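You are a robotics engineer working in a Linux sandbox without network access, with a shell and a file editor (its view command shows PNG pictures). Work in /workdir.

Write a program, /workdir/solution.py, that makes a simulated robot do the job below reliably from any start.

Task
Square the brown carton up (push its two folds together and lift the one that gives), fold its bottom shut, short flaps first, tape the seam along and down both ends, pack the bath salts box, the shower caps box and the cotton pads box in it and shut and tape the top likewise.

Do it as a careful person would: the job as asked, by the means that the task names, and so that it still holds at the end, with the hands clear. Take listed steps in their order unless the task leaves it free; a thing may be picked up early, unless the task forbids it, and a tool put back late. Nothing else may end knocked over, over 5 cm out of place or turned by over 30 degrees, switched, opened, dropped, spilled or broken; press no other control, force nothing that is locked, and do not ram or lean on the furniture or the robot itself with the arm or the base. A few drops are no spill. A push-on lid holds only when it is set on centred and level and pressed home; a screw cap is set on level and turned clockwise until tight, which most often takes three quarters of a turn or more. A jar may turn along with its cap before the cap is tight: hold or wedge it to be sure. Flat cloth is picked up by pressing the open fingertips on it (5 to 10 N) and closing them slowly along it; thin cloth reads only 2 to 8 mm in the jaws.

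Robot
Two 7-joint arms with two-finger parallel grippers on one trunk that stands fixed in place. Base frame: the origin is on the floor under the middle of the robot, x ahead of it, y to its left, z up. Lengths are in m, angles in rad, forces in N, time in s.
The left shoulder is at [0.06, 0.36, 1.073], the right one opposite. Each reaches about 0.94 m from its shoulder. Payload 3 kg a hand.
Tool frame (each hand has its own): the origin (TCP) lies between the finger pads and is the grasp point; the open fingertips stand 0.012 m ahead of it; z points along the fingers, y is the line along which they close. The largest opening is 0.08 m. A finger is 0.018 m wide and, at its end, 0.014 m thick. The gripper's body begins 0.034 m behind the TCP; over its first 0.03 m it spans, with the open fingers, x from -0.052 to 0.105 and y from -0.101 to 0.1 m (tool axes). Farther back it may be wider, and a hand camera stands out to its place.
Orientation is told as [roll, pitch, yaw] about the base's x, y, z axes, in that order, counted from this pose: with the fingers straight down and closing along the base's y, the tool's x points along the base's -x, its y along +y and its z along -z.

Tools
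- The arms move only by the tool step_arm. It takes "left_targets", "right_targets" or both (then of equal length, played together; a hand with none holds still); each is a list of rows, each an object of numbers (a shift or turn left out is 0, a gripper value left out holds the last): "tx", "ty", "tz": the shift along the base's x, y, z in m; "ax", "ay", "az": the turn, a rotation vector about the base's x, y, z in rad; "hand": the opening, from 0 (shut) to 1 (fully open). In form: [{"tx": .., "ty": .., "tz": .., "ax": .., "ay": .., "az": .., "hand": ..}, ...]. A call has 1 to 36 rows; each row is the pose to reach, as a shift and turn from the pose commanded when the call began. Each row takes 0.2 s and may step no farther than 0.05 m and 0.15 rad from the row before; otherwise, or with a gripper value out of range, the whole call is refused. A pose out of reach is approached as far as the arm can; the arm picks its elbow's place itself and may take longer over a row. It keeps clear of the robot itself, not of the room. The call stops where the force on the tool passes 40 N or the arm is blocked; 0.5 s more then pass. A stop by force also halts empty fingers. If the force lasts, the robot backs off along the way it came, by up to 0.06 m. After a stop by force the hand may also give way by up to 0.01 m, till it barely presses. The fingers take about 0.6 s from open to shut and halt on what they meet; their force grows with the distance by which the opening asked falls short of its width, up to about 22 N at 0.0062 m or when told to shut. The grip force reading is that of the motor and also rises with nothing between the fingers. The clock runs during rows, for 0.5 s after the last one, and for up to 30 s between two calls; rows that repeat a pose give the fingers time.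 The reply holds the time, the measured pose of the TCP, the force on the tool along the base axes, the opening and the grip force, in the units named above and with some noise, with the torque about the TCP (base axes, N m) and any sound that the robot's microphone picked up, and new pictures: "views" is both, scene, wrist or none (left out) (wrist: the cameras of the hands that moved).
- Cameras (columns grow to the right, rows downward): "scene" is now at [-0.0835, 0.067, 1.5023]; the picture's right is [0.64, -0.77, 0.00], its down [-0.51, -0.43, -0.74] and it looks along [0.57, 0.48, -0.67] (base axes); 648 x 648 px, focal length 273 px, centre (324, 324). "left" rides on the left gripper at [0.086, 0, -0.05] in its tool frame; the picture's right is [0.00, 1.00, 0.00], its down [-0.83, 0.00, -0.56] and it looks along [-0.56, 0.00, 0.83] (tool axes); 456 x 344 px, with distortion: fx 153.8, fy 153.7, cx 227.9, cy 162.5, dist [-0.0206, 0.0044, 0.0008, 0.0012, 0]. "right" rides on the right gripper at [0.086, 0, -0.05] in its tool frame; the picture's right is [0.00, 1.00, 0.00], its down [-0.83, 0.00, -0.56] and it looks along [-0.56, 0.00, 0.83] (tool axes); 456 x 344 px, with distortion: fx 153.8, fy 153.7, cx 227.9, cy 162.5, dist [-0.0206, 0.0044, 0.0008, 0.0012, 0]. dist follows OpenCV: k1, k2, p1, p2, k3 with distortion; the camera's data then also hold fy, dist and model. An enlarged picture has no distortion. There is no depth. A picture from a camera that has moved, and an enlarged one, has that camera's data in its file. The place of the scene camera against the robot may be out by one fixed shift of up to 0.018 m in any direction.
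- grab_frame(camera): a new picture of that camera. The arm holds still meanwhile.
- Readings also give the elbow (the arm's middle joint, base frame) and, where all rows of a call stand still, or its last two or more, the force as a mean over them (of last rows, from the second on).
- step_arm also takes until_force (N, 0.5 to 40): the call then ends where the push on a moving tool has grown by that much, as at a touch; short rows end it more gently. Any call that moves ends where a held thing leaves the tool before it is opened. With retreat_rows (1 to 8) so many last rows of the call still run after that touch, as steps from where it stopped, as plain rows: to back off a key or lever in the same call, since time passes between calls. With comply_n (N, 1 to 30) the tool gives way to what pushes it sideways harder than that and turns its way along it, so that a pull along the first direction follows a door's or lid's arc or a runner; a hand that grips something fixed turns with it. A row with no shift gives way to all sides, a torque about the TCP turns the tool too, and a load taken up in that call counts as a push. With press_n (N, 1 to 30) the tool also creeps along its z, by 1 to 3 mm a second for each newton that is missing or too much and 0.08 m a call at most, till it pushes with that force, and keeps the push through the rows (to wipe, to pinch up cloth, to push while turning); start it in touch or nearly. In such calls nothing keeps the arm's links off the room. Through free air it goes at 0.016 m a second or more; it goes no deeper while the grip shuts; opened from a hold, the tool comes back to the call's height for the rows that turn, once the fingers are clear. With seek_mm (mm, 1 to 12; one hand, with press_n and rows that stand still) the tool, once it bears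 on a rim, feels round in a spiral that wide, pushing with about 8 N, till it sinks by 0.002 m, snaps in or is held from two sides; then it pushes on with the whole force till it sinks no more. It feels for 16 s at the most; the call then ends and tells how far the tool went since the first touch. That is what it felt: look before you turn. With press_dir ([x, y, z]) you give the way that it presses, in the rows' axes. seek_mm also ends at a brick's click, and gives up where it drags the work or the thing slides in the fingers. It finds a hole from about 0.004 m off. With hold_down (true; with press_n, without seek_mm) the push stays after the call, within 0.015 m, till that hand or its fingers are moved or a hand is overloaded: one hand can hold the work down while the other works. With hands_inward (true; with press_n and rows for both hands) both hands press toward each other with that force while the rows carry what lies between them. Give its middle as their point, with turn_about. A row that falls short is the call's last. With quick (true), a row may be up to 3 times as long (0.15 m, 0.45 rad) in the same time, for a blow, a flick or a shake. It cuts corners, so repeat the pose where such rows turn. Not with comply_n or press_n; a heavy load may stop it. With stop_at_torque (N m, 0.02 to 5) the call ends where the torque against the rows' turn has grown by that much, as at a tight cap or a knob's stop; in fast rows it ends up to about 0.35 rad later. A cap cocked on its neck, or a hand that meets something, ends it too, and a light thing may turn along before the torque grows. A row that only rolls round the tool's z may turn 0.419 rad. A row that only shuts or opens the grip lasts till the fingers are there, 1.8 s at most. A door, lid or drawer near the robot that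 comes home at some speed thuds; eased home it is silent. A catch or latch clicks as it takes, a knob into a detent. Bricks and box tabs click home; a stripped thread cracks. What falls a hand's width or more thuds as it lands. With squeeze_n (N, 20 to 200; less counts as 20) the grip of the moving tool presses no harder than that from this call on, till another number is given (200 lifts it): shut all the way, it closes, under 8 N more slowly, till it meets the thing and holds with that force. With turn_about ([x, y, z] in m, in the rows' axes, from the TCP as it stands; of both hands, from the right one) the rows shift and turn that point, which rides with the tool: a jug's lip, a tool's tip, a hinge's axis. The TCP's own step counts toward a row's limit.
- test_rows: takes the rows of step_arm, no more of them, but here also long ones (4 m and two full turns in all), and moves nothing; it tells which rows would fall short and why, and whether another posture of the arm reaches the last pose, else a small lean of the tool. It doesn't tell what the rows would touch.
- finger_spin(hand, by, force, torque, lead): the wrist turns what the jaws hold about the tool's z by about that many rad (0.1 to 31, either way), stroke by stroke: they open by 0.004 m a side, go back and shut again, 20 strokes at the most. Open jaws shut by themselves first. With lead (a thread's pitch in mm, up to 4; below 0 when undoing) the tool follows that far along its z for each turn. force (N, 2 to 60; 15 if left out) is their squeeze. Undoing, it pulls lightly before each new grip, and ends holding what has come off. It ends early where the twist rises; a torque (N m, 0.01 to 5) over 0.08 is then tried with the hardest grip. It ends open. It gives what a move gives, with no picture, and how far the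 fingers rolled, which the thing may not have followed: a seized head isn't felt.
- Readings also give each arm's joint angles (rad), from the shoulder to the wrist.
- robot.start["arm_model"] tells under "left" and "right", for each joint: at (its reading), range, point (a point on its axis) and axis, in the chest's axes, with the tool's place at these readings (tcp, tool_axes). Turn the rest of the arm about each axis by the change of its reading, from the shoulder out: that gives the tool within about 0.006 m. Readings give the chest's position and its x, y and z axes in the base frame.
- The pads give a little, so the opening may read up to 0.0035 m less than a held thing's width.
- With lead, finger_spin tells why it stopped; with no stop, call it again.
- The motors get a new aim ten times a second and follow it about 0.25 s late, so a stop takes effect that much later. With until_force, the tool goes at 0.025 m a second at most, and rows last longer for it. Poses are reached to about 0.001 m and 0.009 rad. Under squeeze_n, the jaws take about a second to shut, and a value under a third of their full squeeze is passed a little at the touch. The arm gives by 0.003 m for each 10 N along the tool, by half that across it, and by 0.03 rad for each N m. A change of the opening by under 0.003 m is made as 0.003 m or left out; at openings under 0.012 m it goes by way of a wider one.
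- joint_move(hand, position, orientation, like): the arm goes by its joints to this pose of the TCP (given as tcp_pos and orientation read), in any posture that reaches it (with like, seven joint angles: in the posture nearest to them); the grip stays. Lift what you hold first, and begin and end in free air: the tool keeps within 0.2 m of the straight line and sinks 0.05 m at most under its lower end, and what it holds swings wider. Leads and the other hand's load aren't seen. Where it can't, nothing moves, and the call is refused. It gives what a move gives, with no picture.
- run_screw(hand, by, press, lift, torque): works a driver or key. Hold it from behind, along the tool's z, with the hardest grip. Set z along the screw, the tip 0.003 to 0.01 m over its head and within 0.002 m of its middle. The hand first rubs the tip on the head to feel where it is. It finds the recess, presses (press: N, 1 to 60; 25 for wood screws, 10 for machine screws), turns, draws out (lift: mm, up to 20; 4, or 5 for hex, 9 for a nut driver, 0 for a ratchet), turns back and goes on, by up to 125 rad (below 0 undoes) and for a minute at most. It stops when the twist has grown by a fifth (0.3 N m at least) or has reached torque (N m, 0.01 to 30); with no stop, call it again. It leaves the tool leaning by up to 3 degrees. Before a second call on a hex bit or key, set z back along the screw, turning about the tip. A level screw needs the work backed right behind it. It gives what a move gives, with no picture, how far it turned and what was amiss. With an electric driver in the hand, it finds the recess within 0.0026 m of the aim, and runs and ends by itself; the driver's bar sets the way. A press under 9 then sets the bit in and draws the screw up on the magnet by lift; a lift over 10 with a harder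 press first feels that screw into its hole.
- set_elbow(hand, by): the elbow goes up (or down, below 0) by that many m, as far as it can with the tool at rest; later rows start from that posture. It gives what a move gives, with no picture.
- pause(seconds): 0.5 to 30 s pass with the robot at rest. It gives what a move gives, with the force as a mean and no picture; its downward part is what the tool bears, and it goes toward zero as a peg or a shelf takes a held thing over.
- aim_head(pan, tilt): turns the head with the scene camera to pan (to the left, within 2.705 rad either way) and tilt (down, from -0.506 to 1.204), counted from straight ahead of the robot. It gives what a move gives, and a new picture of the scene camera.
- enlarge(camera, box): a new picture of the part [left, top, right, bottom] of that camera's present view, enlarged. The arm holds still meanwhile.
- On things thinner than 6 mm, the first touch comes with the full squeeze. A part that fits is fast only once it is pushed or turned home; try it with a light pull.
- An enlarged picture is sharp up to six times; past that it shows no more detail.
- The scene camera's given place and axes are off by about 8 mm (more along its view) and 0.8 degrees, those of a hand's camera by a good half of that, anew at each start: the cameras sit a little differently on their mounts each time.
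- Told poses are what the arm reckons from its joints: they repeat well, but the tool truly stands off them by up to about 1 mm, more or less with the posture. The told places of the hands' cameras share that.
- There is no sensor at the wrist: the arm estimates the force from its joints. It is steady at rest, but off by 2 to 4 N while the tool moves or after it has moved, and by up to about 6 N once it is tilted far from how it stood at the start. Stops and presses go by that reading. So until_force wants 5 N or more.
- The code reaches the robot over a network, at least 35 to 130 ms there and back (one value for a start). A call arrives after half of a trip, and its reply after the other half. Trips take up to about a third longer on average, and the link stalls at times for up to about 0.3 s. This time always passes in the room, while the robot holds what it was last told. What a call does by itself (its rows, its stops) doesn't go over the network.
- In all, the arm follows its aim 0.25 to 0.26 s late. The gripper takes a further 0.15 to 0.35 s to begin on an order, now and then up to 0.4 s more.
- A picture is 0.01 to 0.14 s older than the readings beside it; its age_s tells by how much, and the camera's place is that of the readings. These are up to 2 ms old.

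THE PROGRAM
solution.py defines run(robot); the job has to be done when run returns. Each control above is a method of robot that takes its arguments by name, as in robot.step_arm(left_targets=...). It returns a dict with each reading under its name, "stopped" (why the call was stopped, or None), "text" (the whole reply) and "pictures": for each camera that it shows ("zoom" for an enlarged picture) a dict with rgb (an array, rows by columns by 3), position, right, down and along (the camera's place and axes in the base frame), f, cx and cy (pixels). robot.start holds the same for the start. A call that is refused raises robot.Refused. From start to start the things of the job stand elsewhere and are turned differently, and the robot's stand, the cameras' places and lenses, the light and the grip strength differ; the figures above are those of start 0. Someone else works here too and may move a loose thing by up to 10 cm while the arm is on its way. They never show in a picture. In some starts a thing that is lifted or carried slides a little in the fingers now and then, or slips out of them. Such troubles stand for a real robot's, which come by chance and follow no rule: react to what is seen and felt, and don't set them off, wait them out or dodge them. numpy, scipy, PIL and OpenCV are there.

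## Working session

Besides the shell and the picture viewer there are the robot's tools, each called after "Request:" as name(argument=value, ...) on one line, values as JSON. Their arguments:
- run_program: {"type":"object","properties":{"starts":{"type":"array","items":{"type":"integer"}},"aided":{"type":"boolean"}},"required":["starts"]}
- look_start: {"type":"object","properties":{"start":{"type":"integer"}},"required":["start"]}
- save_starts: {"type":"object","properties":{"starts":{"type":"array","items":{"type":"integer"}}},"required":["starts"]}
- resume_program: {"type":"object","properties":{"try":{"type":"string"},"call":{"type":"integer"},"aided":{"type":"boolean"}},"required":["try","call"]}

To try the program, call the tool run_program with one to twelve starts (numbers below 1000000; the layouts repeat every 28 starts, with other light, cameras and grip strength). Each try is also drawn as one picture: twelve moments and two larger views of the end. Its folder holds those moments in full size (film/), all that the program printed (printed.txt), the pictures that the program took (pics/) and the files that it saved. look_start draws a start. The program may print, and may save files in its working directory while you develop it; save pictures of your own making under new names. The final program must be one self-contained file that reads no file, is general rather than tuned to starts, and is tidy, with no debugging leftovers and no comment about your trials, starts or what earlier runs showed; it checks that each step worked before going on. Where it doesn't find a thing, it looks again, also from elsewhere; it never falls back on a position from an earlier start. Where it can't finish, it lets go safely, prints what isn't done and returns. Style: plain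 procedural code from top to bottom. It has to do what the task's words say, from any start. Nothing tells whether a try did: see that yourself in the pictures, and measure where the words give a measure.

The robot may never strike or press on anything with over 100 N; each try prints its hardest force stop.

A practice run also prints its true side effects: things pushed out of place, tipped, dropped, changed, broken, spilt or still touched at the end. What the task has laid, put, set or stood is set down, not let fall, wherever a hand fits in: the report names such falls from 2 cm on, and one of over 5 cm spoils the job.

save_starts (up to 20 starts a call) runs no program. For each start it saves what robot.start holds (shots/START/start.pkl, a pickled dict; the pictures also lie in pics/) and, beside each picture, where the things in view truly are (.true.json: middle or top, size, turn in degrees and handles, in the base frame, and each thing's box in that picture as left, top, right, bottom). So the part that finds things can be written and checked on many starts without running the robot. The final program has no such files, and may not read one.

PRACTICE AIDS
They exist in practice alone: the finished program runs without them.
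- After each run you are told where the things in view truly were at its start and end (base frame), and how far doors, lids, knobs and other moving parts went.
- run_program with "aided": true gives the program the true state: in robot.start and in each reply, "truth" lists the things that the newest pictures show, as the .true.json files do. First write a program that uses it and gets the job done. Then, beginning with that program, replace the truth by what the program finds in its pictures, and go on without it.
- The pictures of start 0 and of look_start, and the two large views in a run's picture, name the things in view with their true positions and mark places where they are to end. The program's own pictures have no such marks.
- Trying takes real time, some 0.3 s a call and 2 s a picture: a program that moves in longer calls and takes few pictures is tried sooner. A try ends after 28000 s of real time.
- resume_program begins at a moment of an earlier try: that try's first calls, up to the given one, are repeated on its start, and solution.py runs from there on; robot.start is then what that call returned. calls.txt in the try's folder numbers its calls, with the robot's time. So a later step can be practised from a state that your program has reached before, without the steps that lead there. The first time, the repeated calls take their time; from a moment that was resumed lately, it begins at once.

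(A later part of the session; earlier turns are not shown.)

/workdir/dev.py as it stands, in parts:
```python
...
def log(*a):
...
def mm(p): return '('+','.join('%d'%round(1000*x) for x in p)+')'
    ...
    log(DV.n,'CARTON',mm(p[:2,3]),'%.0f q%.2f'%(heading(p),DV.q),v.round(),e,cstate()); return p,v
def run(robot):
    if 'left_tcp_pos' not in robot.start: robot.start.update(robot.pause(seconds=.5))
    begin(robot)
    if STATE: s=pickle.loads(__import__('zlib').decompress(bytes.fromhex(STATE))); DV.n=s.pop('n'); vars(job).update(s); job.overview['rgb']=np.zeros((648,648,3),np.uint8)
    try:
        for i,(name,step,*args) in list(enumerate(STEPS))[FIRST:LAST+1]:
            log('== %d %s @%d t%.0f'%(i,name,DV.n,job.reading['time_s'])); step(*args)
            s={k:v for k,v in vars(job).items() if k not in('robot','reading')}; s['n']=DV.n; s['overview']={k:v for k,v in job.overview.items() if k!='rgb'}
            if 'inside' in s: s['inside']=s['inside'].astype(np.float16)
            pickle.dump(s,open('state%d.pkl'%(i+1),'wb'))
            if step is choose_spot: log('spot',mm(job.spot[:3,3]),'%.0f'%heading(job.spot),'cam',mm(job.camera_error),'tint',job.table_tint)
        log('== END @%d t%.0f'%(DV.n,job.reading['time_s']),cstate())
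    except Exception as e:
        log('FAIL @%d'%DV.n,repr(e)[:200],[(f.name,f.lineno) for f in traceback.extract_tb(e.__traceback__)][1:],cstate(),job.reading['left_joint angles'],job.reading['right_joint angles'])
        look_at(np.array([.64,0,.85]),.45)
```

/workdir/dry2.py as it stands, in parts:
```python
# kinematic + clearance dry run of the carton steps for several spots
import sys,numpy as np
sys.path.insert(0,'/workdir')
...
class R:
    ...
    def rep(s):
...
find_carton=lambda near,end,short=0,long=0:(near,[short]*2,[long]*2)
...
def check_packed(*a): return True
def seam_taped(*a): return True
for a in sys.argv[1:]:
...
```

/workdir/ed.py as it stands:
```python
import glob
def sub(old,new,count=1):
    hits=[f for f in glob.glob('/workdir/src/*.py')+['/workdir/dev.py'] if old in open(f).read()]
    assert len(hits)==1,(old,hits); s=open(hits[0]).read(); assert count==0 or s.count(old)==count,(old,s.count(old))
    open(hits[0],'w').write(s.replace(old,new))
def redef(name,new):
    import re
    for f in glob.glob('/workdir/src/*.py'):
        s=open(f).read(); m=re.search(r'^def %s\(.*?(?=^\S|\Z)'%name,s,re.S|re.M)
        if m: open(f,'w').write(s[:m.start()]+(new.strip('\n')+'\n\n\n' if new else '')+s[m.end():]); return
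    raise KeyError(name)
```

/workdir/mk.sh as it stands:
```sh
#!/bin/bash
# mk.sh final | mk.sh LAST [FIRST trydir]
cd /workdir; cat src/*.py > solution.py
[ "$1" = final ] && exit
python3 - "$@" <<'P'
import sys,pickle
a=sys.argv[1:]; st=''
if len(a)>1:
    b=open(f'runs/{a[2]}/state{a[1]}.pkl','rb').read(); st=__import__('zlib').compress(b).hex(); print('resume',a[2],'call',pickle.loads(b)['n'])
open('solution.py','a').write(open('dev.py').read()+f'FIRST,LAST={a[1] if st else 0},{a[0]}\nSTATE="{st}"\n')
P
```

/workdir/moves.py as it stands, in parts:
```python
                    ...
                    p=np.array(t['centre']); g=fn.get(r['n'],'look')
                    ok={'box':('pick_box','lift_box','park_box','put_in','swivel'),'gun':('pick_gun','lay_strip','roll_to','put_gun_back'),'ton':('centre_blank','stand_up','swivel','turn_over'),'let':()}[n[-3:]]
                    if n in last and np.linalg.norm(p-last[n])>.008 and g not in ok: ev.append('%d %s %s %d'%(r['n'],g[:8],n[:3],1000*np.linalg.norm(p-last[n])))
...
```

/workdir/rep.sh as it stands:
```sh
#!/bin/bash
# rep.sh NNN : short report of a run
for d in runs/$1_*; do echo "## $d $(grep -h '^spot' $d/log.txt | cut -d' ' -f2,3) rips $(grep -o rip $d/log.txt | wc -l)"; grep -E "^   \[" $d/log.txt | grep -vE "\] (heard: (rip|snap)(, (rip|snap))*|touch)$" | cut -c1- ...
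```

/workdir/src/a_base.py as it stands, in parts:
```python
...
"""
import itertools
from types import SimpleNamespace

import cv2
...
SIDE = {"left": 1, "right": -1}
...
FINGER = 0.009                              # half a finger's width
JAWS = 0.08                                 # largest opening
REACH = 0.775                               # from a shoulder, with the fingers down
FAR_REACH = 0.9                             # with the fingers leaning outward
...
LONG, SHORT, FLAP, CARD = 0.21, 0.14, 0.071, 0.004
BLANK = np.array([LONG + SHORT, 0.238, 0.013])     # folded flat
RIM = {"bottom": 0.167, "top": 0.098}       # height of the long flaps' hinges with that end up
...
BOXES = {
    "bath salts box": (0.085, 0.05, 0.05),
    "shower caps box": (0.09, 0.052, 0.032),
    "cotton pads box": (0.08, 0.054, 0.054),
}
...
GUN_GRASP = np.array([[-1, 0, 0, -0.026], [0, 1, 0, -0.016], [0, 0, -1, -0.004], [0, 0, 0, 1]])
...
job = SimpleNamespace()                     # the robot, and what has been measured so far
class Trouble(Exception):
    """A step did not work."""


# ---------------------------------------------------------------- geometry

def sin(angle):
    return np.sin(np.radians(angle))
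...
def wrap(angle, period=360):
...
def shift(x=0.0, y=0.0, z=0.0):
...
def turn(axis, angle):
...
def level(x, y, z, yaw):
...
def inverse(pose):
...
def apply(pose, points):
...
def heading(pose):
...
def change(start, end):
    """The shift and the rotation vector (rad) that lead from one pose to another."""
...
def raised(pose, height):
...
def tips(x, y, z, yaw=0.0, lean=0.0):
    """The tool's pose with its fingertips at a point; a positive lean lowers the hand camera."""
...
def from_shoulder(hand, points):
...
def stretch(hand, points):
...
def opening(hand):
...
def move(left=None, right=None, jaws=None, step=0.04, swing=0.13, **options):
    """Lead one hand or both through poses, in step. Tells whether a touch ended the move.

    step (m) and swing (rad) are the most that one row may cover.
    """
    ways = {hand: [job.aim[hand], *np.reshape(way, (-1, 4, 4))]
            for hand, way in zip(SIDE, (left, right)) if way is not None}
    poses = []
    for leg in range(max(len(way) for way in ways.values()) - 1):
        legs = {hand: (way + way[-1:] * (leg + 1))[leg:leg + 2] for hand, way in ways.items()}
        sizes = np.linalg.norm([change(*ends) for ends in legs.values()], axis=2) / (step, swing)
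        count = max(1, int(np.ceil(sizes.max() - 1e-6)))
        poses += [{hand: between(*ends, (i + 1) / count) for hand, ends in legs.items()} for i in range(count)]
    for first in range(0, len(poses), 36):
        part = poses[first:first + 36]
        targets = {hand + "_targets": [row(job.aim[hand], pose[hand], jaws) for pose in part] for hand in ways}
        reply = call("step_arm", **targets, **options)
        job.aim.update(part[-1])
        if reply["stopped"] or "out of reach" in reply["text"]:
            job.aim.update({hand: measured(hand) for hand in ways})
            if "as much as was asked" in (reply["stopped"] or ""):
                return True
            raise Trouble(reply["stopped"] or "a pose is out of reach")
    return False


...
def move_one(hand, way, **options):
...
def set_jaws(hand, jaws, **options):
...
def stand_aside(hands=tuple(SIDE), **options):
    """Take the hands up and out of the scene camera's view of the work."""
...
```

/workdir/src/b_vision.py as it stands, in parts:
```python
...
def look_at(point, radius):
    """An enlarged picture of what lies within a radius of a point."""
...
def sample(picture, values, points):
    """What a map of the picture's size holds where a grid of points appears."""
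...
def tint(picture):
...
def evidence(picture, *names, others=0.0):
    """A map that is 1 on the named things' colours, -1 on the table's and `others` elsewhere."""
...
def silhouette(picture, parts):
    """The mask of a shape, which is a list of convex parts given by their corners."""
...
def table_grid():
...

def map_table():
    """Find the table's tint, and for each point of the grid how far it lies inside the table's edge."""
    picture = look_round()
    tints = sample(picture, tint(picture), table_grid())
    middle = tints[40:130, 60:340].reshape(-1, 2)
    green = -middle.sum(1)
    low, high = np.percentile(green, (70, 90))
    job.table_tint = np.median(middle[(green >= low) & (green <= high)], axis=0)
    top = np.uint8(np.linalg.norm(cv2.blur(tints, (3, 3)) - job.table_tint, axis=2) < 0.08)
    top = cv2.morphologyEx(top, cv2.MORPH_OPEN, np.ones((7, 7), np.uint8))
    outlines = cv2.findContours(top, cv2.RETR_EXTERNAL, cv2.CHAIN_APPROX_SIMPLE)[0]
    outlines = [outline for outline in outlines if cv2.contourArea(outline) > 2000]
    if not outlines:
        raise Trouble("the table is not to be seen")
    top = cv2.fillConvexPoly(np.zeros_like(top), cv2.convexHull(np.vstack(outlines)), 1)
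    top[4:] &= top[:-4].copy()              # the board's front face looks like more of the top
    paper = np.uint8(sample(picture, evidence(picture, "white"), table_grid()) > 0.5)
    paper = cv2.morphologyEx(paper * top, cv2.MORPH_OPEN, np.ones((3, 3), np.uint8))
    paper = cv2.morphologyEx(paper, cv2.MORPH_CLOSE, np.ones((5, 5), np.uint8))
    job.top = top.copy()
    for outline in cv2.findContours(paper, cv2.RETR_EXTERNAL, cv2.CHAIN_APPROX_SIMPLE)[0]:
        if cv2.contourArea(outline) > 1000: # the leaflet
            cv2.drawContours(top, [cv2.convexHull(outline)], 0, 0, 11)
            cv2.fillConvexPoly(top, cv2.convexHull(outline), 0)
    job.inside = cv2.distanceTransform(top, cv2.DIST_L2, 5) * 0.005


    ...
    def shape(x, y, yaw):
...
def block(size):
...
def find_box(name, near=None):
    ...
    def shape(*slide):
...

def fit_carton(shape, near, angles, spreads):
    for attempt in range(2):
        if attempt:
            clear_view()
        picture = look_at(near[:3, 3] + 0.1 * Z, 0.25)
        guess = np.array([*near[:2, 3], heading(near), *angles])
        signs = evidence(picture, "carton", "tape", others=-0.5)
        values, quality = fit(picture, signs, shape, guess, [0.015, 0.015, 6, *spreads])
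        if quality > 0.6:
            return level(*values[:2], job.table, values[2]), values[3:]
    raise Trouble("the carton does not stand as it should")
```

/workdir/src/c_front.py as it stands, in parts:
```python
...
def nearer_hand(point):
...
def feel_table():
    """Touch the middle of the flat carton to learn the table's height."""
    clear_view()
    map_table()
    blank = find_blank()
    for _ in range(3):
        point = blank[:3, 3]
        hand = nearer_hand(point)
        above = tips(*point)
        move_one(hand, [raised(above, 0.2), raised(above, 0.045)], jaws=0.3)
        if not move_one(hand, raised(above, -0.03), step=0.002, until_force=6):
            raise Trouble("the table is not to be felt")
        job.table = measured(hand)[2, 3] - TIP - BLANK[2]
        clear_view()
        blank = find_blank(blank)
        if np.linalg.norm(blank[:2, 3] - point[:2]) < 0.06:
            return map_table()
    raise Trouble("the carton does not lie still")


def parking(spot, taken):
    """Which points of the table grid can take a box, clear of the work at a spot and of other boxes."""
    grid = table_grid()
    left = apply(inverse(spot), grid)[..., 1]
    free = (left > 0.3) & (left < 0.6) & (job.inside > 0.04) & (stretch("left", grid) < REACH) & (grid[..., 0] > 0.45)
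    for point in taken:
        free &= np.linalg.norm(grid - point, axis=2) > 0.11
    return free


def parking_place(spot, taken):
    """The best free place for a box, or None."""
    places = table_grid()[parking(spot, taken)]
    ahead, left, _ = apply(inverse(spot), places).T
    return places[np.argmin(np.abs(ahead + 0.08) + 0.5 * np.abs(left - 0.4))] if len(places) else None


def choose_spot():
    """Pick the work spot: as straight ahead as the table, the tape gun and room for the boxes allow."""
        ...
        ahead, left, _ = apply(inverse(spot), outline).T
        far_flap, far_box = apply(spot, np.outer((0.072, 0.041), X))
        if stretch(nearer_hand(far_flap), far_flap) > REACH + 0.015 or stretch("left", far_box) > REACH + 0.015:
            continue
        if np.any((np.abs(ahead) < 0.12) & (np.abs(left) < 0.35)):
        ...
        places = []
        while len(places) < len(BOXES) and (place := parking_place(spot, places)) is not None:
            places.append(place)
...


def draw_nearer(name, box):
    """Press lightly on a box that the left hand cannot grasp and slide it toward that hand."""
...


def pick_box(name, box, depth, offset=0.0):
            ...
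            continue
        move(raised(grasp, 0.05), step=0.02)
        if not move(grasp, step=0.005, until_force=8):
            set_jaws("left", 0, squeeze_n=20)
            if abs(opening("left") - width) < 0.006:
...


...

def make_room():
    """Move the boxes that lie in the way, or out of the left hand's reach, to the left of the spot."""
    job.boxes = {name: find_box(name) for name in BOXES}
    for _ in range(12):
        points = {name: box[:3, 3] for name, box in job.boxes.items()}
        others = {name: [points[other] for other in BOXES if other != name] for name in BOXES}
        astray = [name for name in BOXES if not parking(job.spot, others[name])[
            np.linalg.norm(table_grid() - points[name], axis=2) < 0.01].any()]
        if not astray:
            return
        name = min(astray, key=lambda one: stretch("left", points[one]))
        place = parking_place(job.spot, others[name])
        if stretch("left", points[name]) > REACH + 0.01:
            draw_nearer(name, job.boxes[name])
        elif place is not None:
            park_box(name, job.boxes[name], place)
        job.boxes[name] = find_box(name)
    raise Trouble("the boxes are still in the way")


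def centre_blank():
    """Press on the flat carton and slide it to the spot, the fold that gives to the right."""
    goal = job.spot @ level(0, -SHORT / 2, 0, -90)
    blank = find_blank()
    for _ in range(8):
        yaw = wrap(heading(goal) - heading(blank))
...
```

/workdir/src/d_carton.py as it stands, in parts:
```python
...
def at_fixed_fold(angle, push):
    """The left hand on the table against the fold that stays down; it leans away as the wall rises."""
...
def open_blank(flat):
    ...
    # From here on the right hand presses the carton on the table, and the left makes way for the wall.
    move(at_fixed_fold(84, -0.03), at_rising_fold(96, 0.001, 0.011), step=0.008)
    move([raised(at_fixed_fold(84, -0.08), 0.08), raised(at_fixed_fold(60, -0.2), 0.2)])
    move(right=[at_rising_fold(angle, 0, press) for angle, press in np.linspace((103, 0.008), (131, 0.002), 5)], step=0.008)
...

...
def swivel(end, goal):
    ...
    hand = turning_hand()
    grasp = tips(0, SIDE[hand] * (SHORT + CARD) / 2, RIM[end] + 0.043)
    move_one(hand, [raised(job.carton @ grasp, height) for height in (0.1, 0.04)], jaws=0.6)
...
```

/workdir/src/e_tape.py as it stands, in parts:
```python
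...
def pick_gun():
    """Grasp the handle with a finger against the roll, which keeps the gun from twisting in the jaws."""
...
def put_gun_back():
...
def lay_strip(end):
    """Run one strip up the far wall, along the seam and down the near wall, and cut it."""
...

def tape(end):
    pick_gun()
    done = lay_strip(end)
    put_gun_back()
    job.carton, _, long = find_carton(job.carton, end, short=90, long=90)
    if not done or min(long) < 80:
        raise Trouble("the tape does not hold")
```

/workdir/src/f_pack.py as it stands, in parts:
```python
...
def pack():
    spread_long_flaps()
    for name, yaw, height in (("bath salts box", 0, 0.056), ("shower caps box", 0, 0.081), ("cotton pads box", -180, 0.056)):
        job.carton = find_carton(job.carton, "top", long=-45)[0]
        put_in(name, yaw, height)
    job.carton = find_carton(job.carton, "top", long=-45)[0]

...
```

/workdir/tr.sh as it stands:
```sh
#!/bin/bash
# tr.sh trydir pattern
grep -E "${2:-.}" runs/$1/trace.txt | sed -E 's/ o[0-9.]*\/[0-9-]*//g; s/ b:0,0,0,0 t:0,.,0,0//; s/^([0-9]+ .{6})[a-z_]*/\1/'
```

```bash
cd /workdir
python3 - <<'E'
from ed import *
sub('''    """A step did not work."""
''','''    """A step did not work."""


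class Slipped(Trouble):
    """A thing has left the hand that held it."""
''')
sub('''            if "as much as was asked" in (reply["stopped"] or ""):
                return True
            raise Trouble(reply["stopped"] or "a pose is out of reach")''','''            why = reply["stopped"] or "a pose is out of reach"
            if "as much as was asked" in why:
                return True
            raise (Slipped if "left the tool" in why else Trouble)(why)''')
sub("move(at_fixed_fold(84, -0.03), at_rising","move(at_fixed_fold(84, -0.015), at_rising")
sub("move([raised(at_fixed_fold(84, -0.08), 0.08), raised(at_fixed_fold(60, -0.2), 0.2)])",
    "move([raised(at_fixed_fold(84, -out), up) for out, up in ((0.025, 0.05), (0.07, 0.1), (0.2, 0.2))])")
sub("level(0, -SHORT / 2, 0, -90)","level(0, -SHORT / 2 - 0.015, 0, -90)")
sub("grasp = tips(0, SIDE[hand] * (SHORT + CARD) / 2","grasp = tips(0, -SIDE[hand] * (SHORT + CARD) / 2")
sub('''        far_flap, far_box = apply(spot, np.outer((0.072, 0.041), X))
        if stretch(nearer_hand(far_flap), far_flap) > REACH + 0.015 or stretch("left", far_box) > REACH + 0.015:
''','''        if stretch("left", apply(spot, 0.041 * X)) > REACH + 0.015:
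''')
sub("def parking(spot, taken):","def parking(spot, taken, gap):")
sub("axis=2) > 0.11\n","axis=2) > gap\n")
sub("def parking_place(spot, taken):","def parking_place(spot, taken, gap):")
sub("table_grid()[parking(spot, taken)]","table_grid()[parking(spot, taken, gap)]")
sub("parking_place(spot, places))","parking_place(spot, places, 0.115))")
redef('draw_nearer','''
def slide_box(name, way):
    """Press lightly on a box that the left hand cannot grasp and slide it along a way."""
    top = job.boxes[name][:3, 3] + Z * BOXES[name][2]
    start = top - 0.008 * way / np.linalg.norm(way)
    hand = nearer_hand(start)
    out = np.append(from_shoulder(hand, start), 0) / stretch(hand, start)
    start -= out * max(0.0, stretch(hand, start) - FAR_REACH)
    lean = np.interp(stretch(hand, [start, start + way]).max(), (0.76, FAR_REACH), (0, 45))
    yaw = np.degrees(np.arctan2(out[1], out[0])) - 170 * SIDE[hand]     # the hand camera away from the table
    on = raised(tips(*start, yaw, -lean), FINGER * sin(lean) - 0.003)
    halfway = tips(*(start + way)[:2], job.table + 0.22, yaw / 2)
    move_one(hand, [halfway, raised(on, 0.04)], jaws=0.2)
    if not move_one(hand, raised(on, 0.008), step=0.008, until_force=8):
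        move_one(hand, on, step=0.004)
        move_one(hand, shift(*way) @ on, step=0.012)
    move_one(hand, raised(job.aim[hand], 0.04), step=0.015)
    move_one(hand, halfway)
    stand_aside([hand])
''')
redef('pick_box','''
def hemmed_in(name):
    """Whether another box stands where the fingers have to go down."""
    def outline(pose, size):
        return cv2.minAreaRect(np.float32(1000 * apply(pose, block(size))[:, :2]))

    fingers = outline(job.boxes[name], (0.024, BOXES[name][1] + 0.05, 0))
    return any(cv2.rotatedRectangleIntersection(fingers, outline(box, BOXES[other]))[0]
               for other, box in job.boxes.items() if other != name)


def pick_box(name, depth, offset=0.0):
    """One go at a box with the left hand, the fingertips `depth` down its sides and `offset` from its middle.

    Tells whether the box is in the hand. If not, it has moved or has been slid to a better place.
    """
    _, width, height = BOXES[name]
    box, wide = job.boxes[name], (width + 0.018) / JAWS
    beyond = stretch("left", box[:3, 3]) - REACH
    if beyond > 0.01:
        slide_box(name, -(beyond + 0.02) * np.append(from_shoulder("left", box[:3, 3]), 0) / (beyond + REACH))
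        return False
    grasp = level(*box[:3, 3], wrap(heading(box) + 30, 180) - 30) @ tips(-offset, 0, height - depth)
    move(raised(grasp, 0.11), jaws=wide)
    moved = inverse(box) @ find_box(name, box)
    if np.linalg.norm(moved[:3, 3]) > 0.007 or abs(wrap(heading(moved), 180)) > 8:
        return False
    move([raised(grasp, 0.11), raised(grasp, 0.05)], step=0.03)
    if move(grasp, step=0.005, until_force=8):
        stand_aside(["left"])
        job.boxes[name] = box = find_box(name, box)
        if hemmed_in(name):
            slide_box(name, -0.06 * np.sign(box[:2, 0] @ from_shoulder("left", box[:3, 3])) * box[:3, 0])
        return False
    set_jaws("left", 0, squeeze_n=20)
    if abs(opening("left") - width) > 0.006:
        set_jaws("left", wide)
        return False
    move(raised(grasp, 0.02), step=0.01)
    return True
''')
redef('park_box','''
def park_box(name, place):
    depth = 0.018
    with suppress(Slipped):
        if pick_box(name, depth):
            down = level(*place, heading(job.spot)) @ tips(0, 0, BOXES[name][2] - depth)
            move([raised(job.aim["left"], 0.05), raised(down, 0.07), raised(down, 0.016)], step=0.03)
            move(down, step=0.004, until_force=8)
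            set_jaws("left", (BOXES[name][1] + 0.018) / JAWS)
    stand_aside(["left"])
''')
redef('make_room','''
def make_room():
    """Move the boxes that lie in the way, close together or out of reach to the left of the spot."""
    def others(name):
        return [box[:3, 3] for other, box in job.boxes.items() if other != name]

    def astray(name):
        box = job.boxes[name]
        return (apply(inverse(job.spot) @ box, block(BOXES[name]))[:, 1].min() < 0.262
                or stretch("left", box[:3, 3]) > REACH + 0.01
                or np.linalg.norm(others(name) - box[:3, 3], axis=1).min() < 0.09 or hemmed_in(name))

    job.boxes = dict.fromkeys(BOXES)
    for _ in range(16):
        job.boxes = {name: find_box(name, box) for name, box in job.boxes.items()}
        if not any(map(astray, BOXES)):
            return
        name = min(filter(astray, BOXES), key=lambda one: (hemmed_in(one), stretch("left", job.boxes[one][:3, 3])))
        places = [parking_place(job.spot, others(name), gap) for gap in (0.11, 0.1)]
        if places[-1] is None:
            break
        park_box(name, places[places[0] is None])
        job.boxes[name] = None
    raise Trouble("the boxes are still in the way")
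''')
sub("import itertools\n","import itertools\nfrom contextlib import suppress\n")
redef('parking','')
redef('parking_place','''
def parking_place(spot, taken, gap):
    """The best place for a box that is clear of the work at a spot and of taken places, or None."""
    grid = table_grid()
    ahead, left, _ = np.moveaxis(apply(inverse(spot), grid), 2, 0)
    free = (left > 0.3) & (left < 0.6) & (job.inside > 0.04) & (stretch("left", grid) < REACH) & (grid[..., 0] > 0.45)
    for point in taken:
        free &= np.linalg.norm(grid - point, axis=2) > gap
    awkward = np.abs(ahead + 0.08) + 0.5 * np.abs(left - 0.4)
    return grid[free][awkward[free].argmin()] if free.any() else None
''')
redef('put_in','''
def put_in(name, yaw, depth, height):
    """Set a box into the far (yaw 0) or near (yaw -180) end, the fingertips going down to a height."""
    for _ in range(6):
        job.carton = find_carton(job.carton, "top", long=-45)[0]
        job.boxes[name] = find_box(name, job.boxes[name])
        with suppress(Slipped):
            if pick_box(name, depth, 0.01):
                inside = job.carton @ turn(Z, yaw) @ tips(0.041, 0, height)
                lifted = raised(job.aim["left"], job.table + 0.22 - job.aim["left"][2, 3])
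                move([lifted, job.carton @ tips(0, 0.2, 0.22, yaw / 2), raised(inside, 0.22 - height)], step=0.03)
                move(raised(inside, 0.05), step=0.015)
                move(inside, step=0.006)
                set_jaws("left", (BOXES[name][1] + 0.012) / JAWS)
                move(raised(inside, 0.15), step=0.02)
                del job.boxes[name]
        stand_aside(["left"])
        if name not in job.boxes:
            return
    raise Trouble(f"the {name} cannot be put in")
''')
sub('''    for name, yaw, height in (("bath salts box", 0, 0.056), ("shower caps box", 0, 0.081), ("cotton pads box", -180, 0.056)):
        job.carton = find_carton(job.carton, "top", long=-45)[0]
        put_in(name, yaw, height)
''','''    put_in("bath salts box", 0, 0.011, 0.056)
    put_in("shower caps box", 0, 0.016, 0.076)
    put_in("cotton pads box", -180, 0.014, 0.056)
''')
# backdrop
sub('''def fit_carton(shape, near, angles, spreads):
    for''','''def note_backdrop(blank):
    """Remember what looks like card but isn't the carton, such as the drawings on the leaflet."""
    picture = job.overview
    brown = np.uint8(evidence(picture, "carton", "tape") > 0)
    brown[silhouette(picture, [apply(blank, block(BLANK + 0.03))]) > 0] = 0
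    job.backdrop = np.float32(cv2.dilate(brown, np.ones((3, 3), np.uint8)))


def rays(picture):
    """For each pixel, a point that it sees."""
    rows, columns = np.indices(picture["rgb"].shape[:2])[..., None] + 0.5
    across = (columns - picture["cx"]) * picture["right"] + (rows - picture["cy"]) * picture["down"]
    return picture["position"] + picture["along"] + across / picture["f"]


def fit_carton(shape, near, angles, spreads):
    for''')
sub('''signs = evidence(picture, "carton", "tape", others=-0.5)
''','''signs = evidence(picture, "carton", "tape", others=-0.5)
        signs *= 1 - sample(job.overview, job.backdrop, rays(picture))
''')
sub("        if quality > 0.6:\n            return level","        if quality > 0.55:\n            return level")
sub("            return map_table()\n","            map_table()\n            note_backdrop(blank)\n            return\n")
sub('''    raise Trouble("the carton does not stand as it should")
''','''    raise Trouble("the carton does not stand as it should")


def seam_is_taped(end):
    """Whether tape shows all along the seam and on the near wall: it is less blue than the card beside it."""
    picture = look_at(apply(job.carton, RIM[end] * Z), 0.17)
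    stations = [(x, RIM[end] + CARD / 2) for x in np.linspace(-0.09, 0.09, 9)]
    stations += [(-LONG / 2 - CARD, RIM[end] - depth) for depth in (0.018, 0.033)]
    points = [[(x, y, z) for y in (-0.05, -0.01, 0.01, 0.05)] for x, z in stations]
    blue = sample(picture, tint(picture), apply(job.carton, points))[..., 1]
    job.contrast = blue @ (0.5, -0.5, -0.5, 0.5)
    return job.contrast.min() > 0.15
''')
redef('tape','''
def tape(end):
    """Tape a seam, with a further strip if one is not heard and seen to be whole."""
    for _ in range(4):
        whole = False
        with suppress(Slipped):
            pick_gun()
            whole = lay_strip(end)
            put_gun_back()
        stand_aside()
        job.carton = find_carton(job.carton, end, short=90, long=90 if whole else 60)[0]
        if whole and seam_is_taped(end):
            return
    raise Trouble("the tape does not hold")
''')
sub('''step=0.02)
    stand_aside(["right"])
''','''step=0.02)
''')
sub("def run(robot):\n","_sit=seam_is_taped\ndef seam_is_taped(e):\n    r=_sit(e); log('tape',job.contrast.min().round(2),job.contrast.max().round(2),'held',mm(np.concatenate(change(inverse(GUN_GRASP),job.held)))); return r\ndef run(robot):\n")
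E
sed -i 's/^find_tube=.*/&\nforce=lambda h,k=[0]:(k.__setitem__(0,k[0]+1),job.carton[:3,0]*-SIDE[h]*13)[1]/' dry2.py; python3 dry2.py .63,0 .69,0 .63,15 .63,-10 .66,-6
```

```text
<string>:148: UserWarning: Gimbal lock detected. Setting third angle to zero since it is not possible to uniquely determine all angles.
Traceback (most recent call last):
  File "/workdir/dry2.py", line 38, in <module>
    for n,st,*ar in STEPS[5:]: st(*ar)
                               ~~^^^^^
  File "<string>", line 1030, in tape
  File "<string>", line 490, in seam_is_taped
  File "<string>", line 246, in look_at
AttributeError: 'types.SimpleNamespace' object has no attribute 'overview'
```

```bash
cd /workdir && sed -i 's/def seam_taped/def seam_is_taped/; s/^import sys,numpy as np/import sys,numpy as np,warnings; warnings.simplefilter("ignore")/' dry2.py; python3 dry2.py .63,0 .69,0 .63,15 .63,-10 .66,-6
```

```text
== .63,0
   turn_over:1041l 0.16 [-1.2  1.6  1.4  2.1 -0.3  0.6 -1.5]
   pack:1097r 0.18 [ 2.7 -0.7 -2.2  2.  -0.5  0.7 -0.9]
== .69,0
   put_in:1080l -5.27 [-1.2  1.7  2.2  2.1 -1.5  2.2 -3.6]
   pack:1096l -9.24 [-1.4  1.7  1.5  2.2 -1.4  0.5 -3.6]
== .63,15
   put_in:1080l -5.13 [-1.8  1.7  2.3  2.7 -1.4  2.1 -3.6]
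   pack:1096l -9.3 [-2.2  1.7  1.3  2.6 -1.4  0.8 -3.6]
== .63,-10
   lay_strip:1007r 0.17 [ 0.5 -0.  -0.4  2.9  1.6  1.6 -1. ]
   tape_wall:976r 0.19 [ 0.5  0.1 -0.4  2.8  1.6  1.6 -1.3]
   turn_over:1041l 0.05 [-0.8  1.7  1.3  2.1 -0.2  0.2 -1.6]
   turn_over:1042l 0.06 [-0.8  1.7  1.3  2.1 -0.2  0.2 -1.7]
   turn_over:1043l 0.19 [-0.7  1.5  1.3  2.   0.4  0.2 -2.1]
== .66,-6
   turn_over:1041r 0.15 [ 1.8 -1.6 -1.7  2.2 -0.3  0.7 -1.5]
{'open_blan:750r': 0.324, 'open_blan:752r': 0.324, 'open_blan:756r': 0.299, 'open_blan:760l': 0.248, 'open_blan:763l': 0.266, 'open_blan:764l': 0.271, 'stand_up:797r': 0.255, 'stand_up:798r': 0.241, 'turn_over:1045l': 0.251, 'turn_over:1045r': 0.251, 'turn_over:1046l': 0.274, 'turn_over:1046r': 0.274, 'pack:1096l': 0.252, 'pack:1096r': 0.252, 'tape_wall:976r': 0.246, 'lay_strip:1010r': 0.246}
```

```bash
cd /workdir && python3 - <<'E'
from ed import *
sub('''                move([lifted, job.carton @ tips(0, 0.2, 0.22, yaw / 2), raised''','''                beside = job.carton @ tips(0, 0.2, 0.22, yaw / 2)
                move([lifted, beside, raised''')
sub('''                move(raised(inside, 0.15), step=0.02)
''','''                move(raised(inside, 0.15), step=0.02)
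                move(beside)
''')
E
python3 dry2.py .69,0 .63,15 | head -8; ./mk.sh 14
```

```text
== .69,0
== .63,15
{'open_blan:750r': 0.324, 'open_blan:752r': 0.324, 'open_blan:756r': 0.299, 'open_blan:760l': 0.248, 'open_blan:763l': 0.266, 'open_blan:764l': 0.271, 'stand_up:797r': 0.255, 'stand_up:798r': 0.241, 'turn_over:1045l': 0.245, 'turn_over:1045r': 0.245, 'turn_over:1046l': 0.264, 'turn_over:1046r': 0.264, 'pack:1098l': 0.243, 'pack:1098r': 0.243}
```

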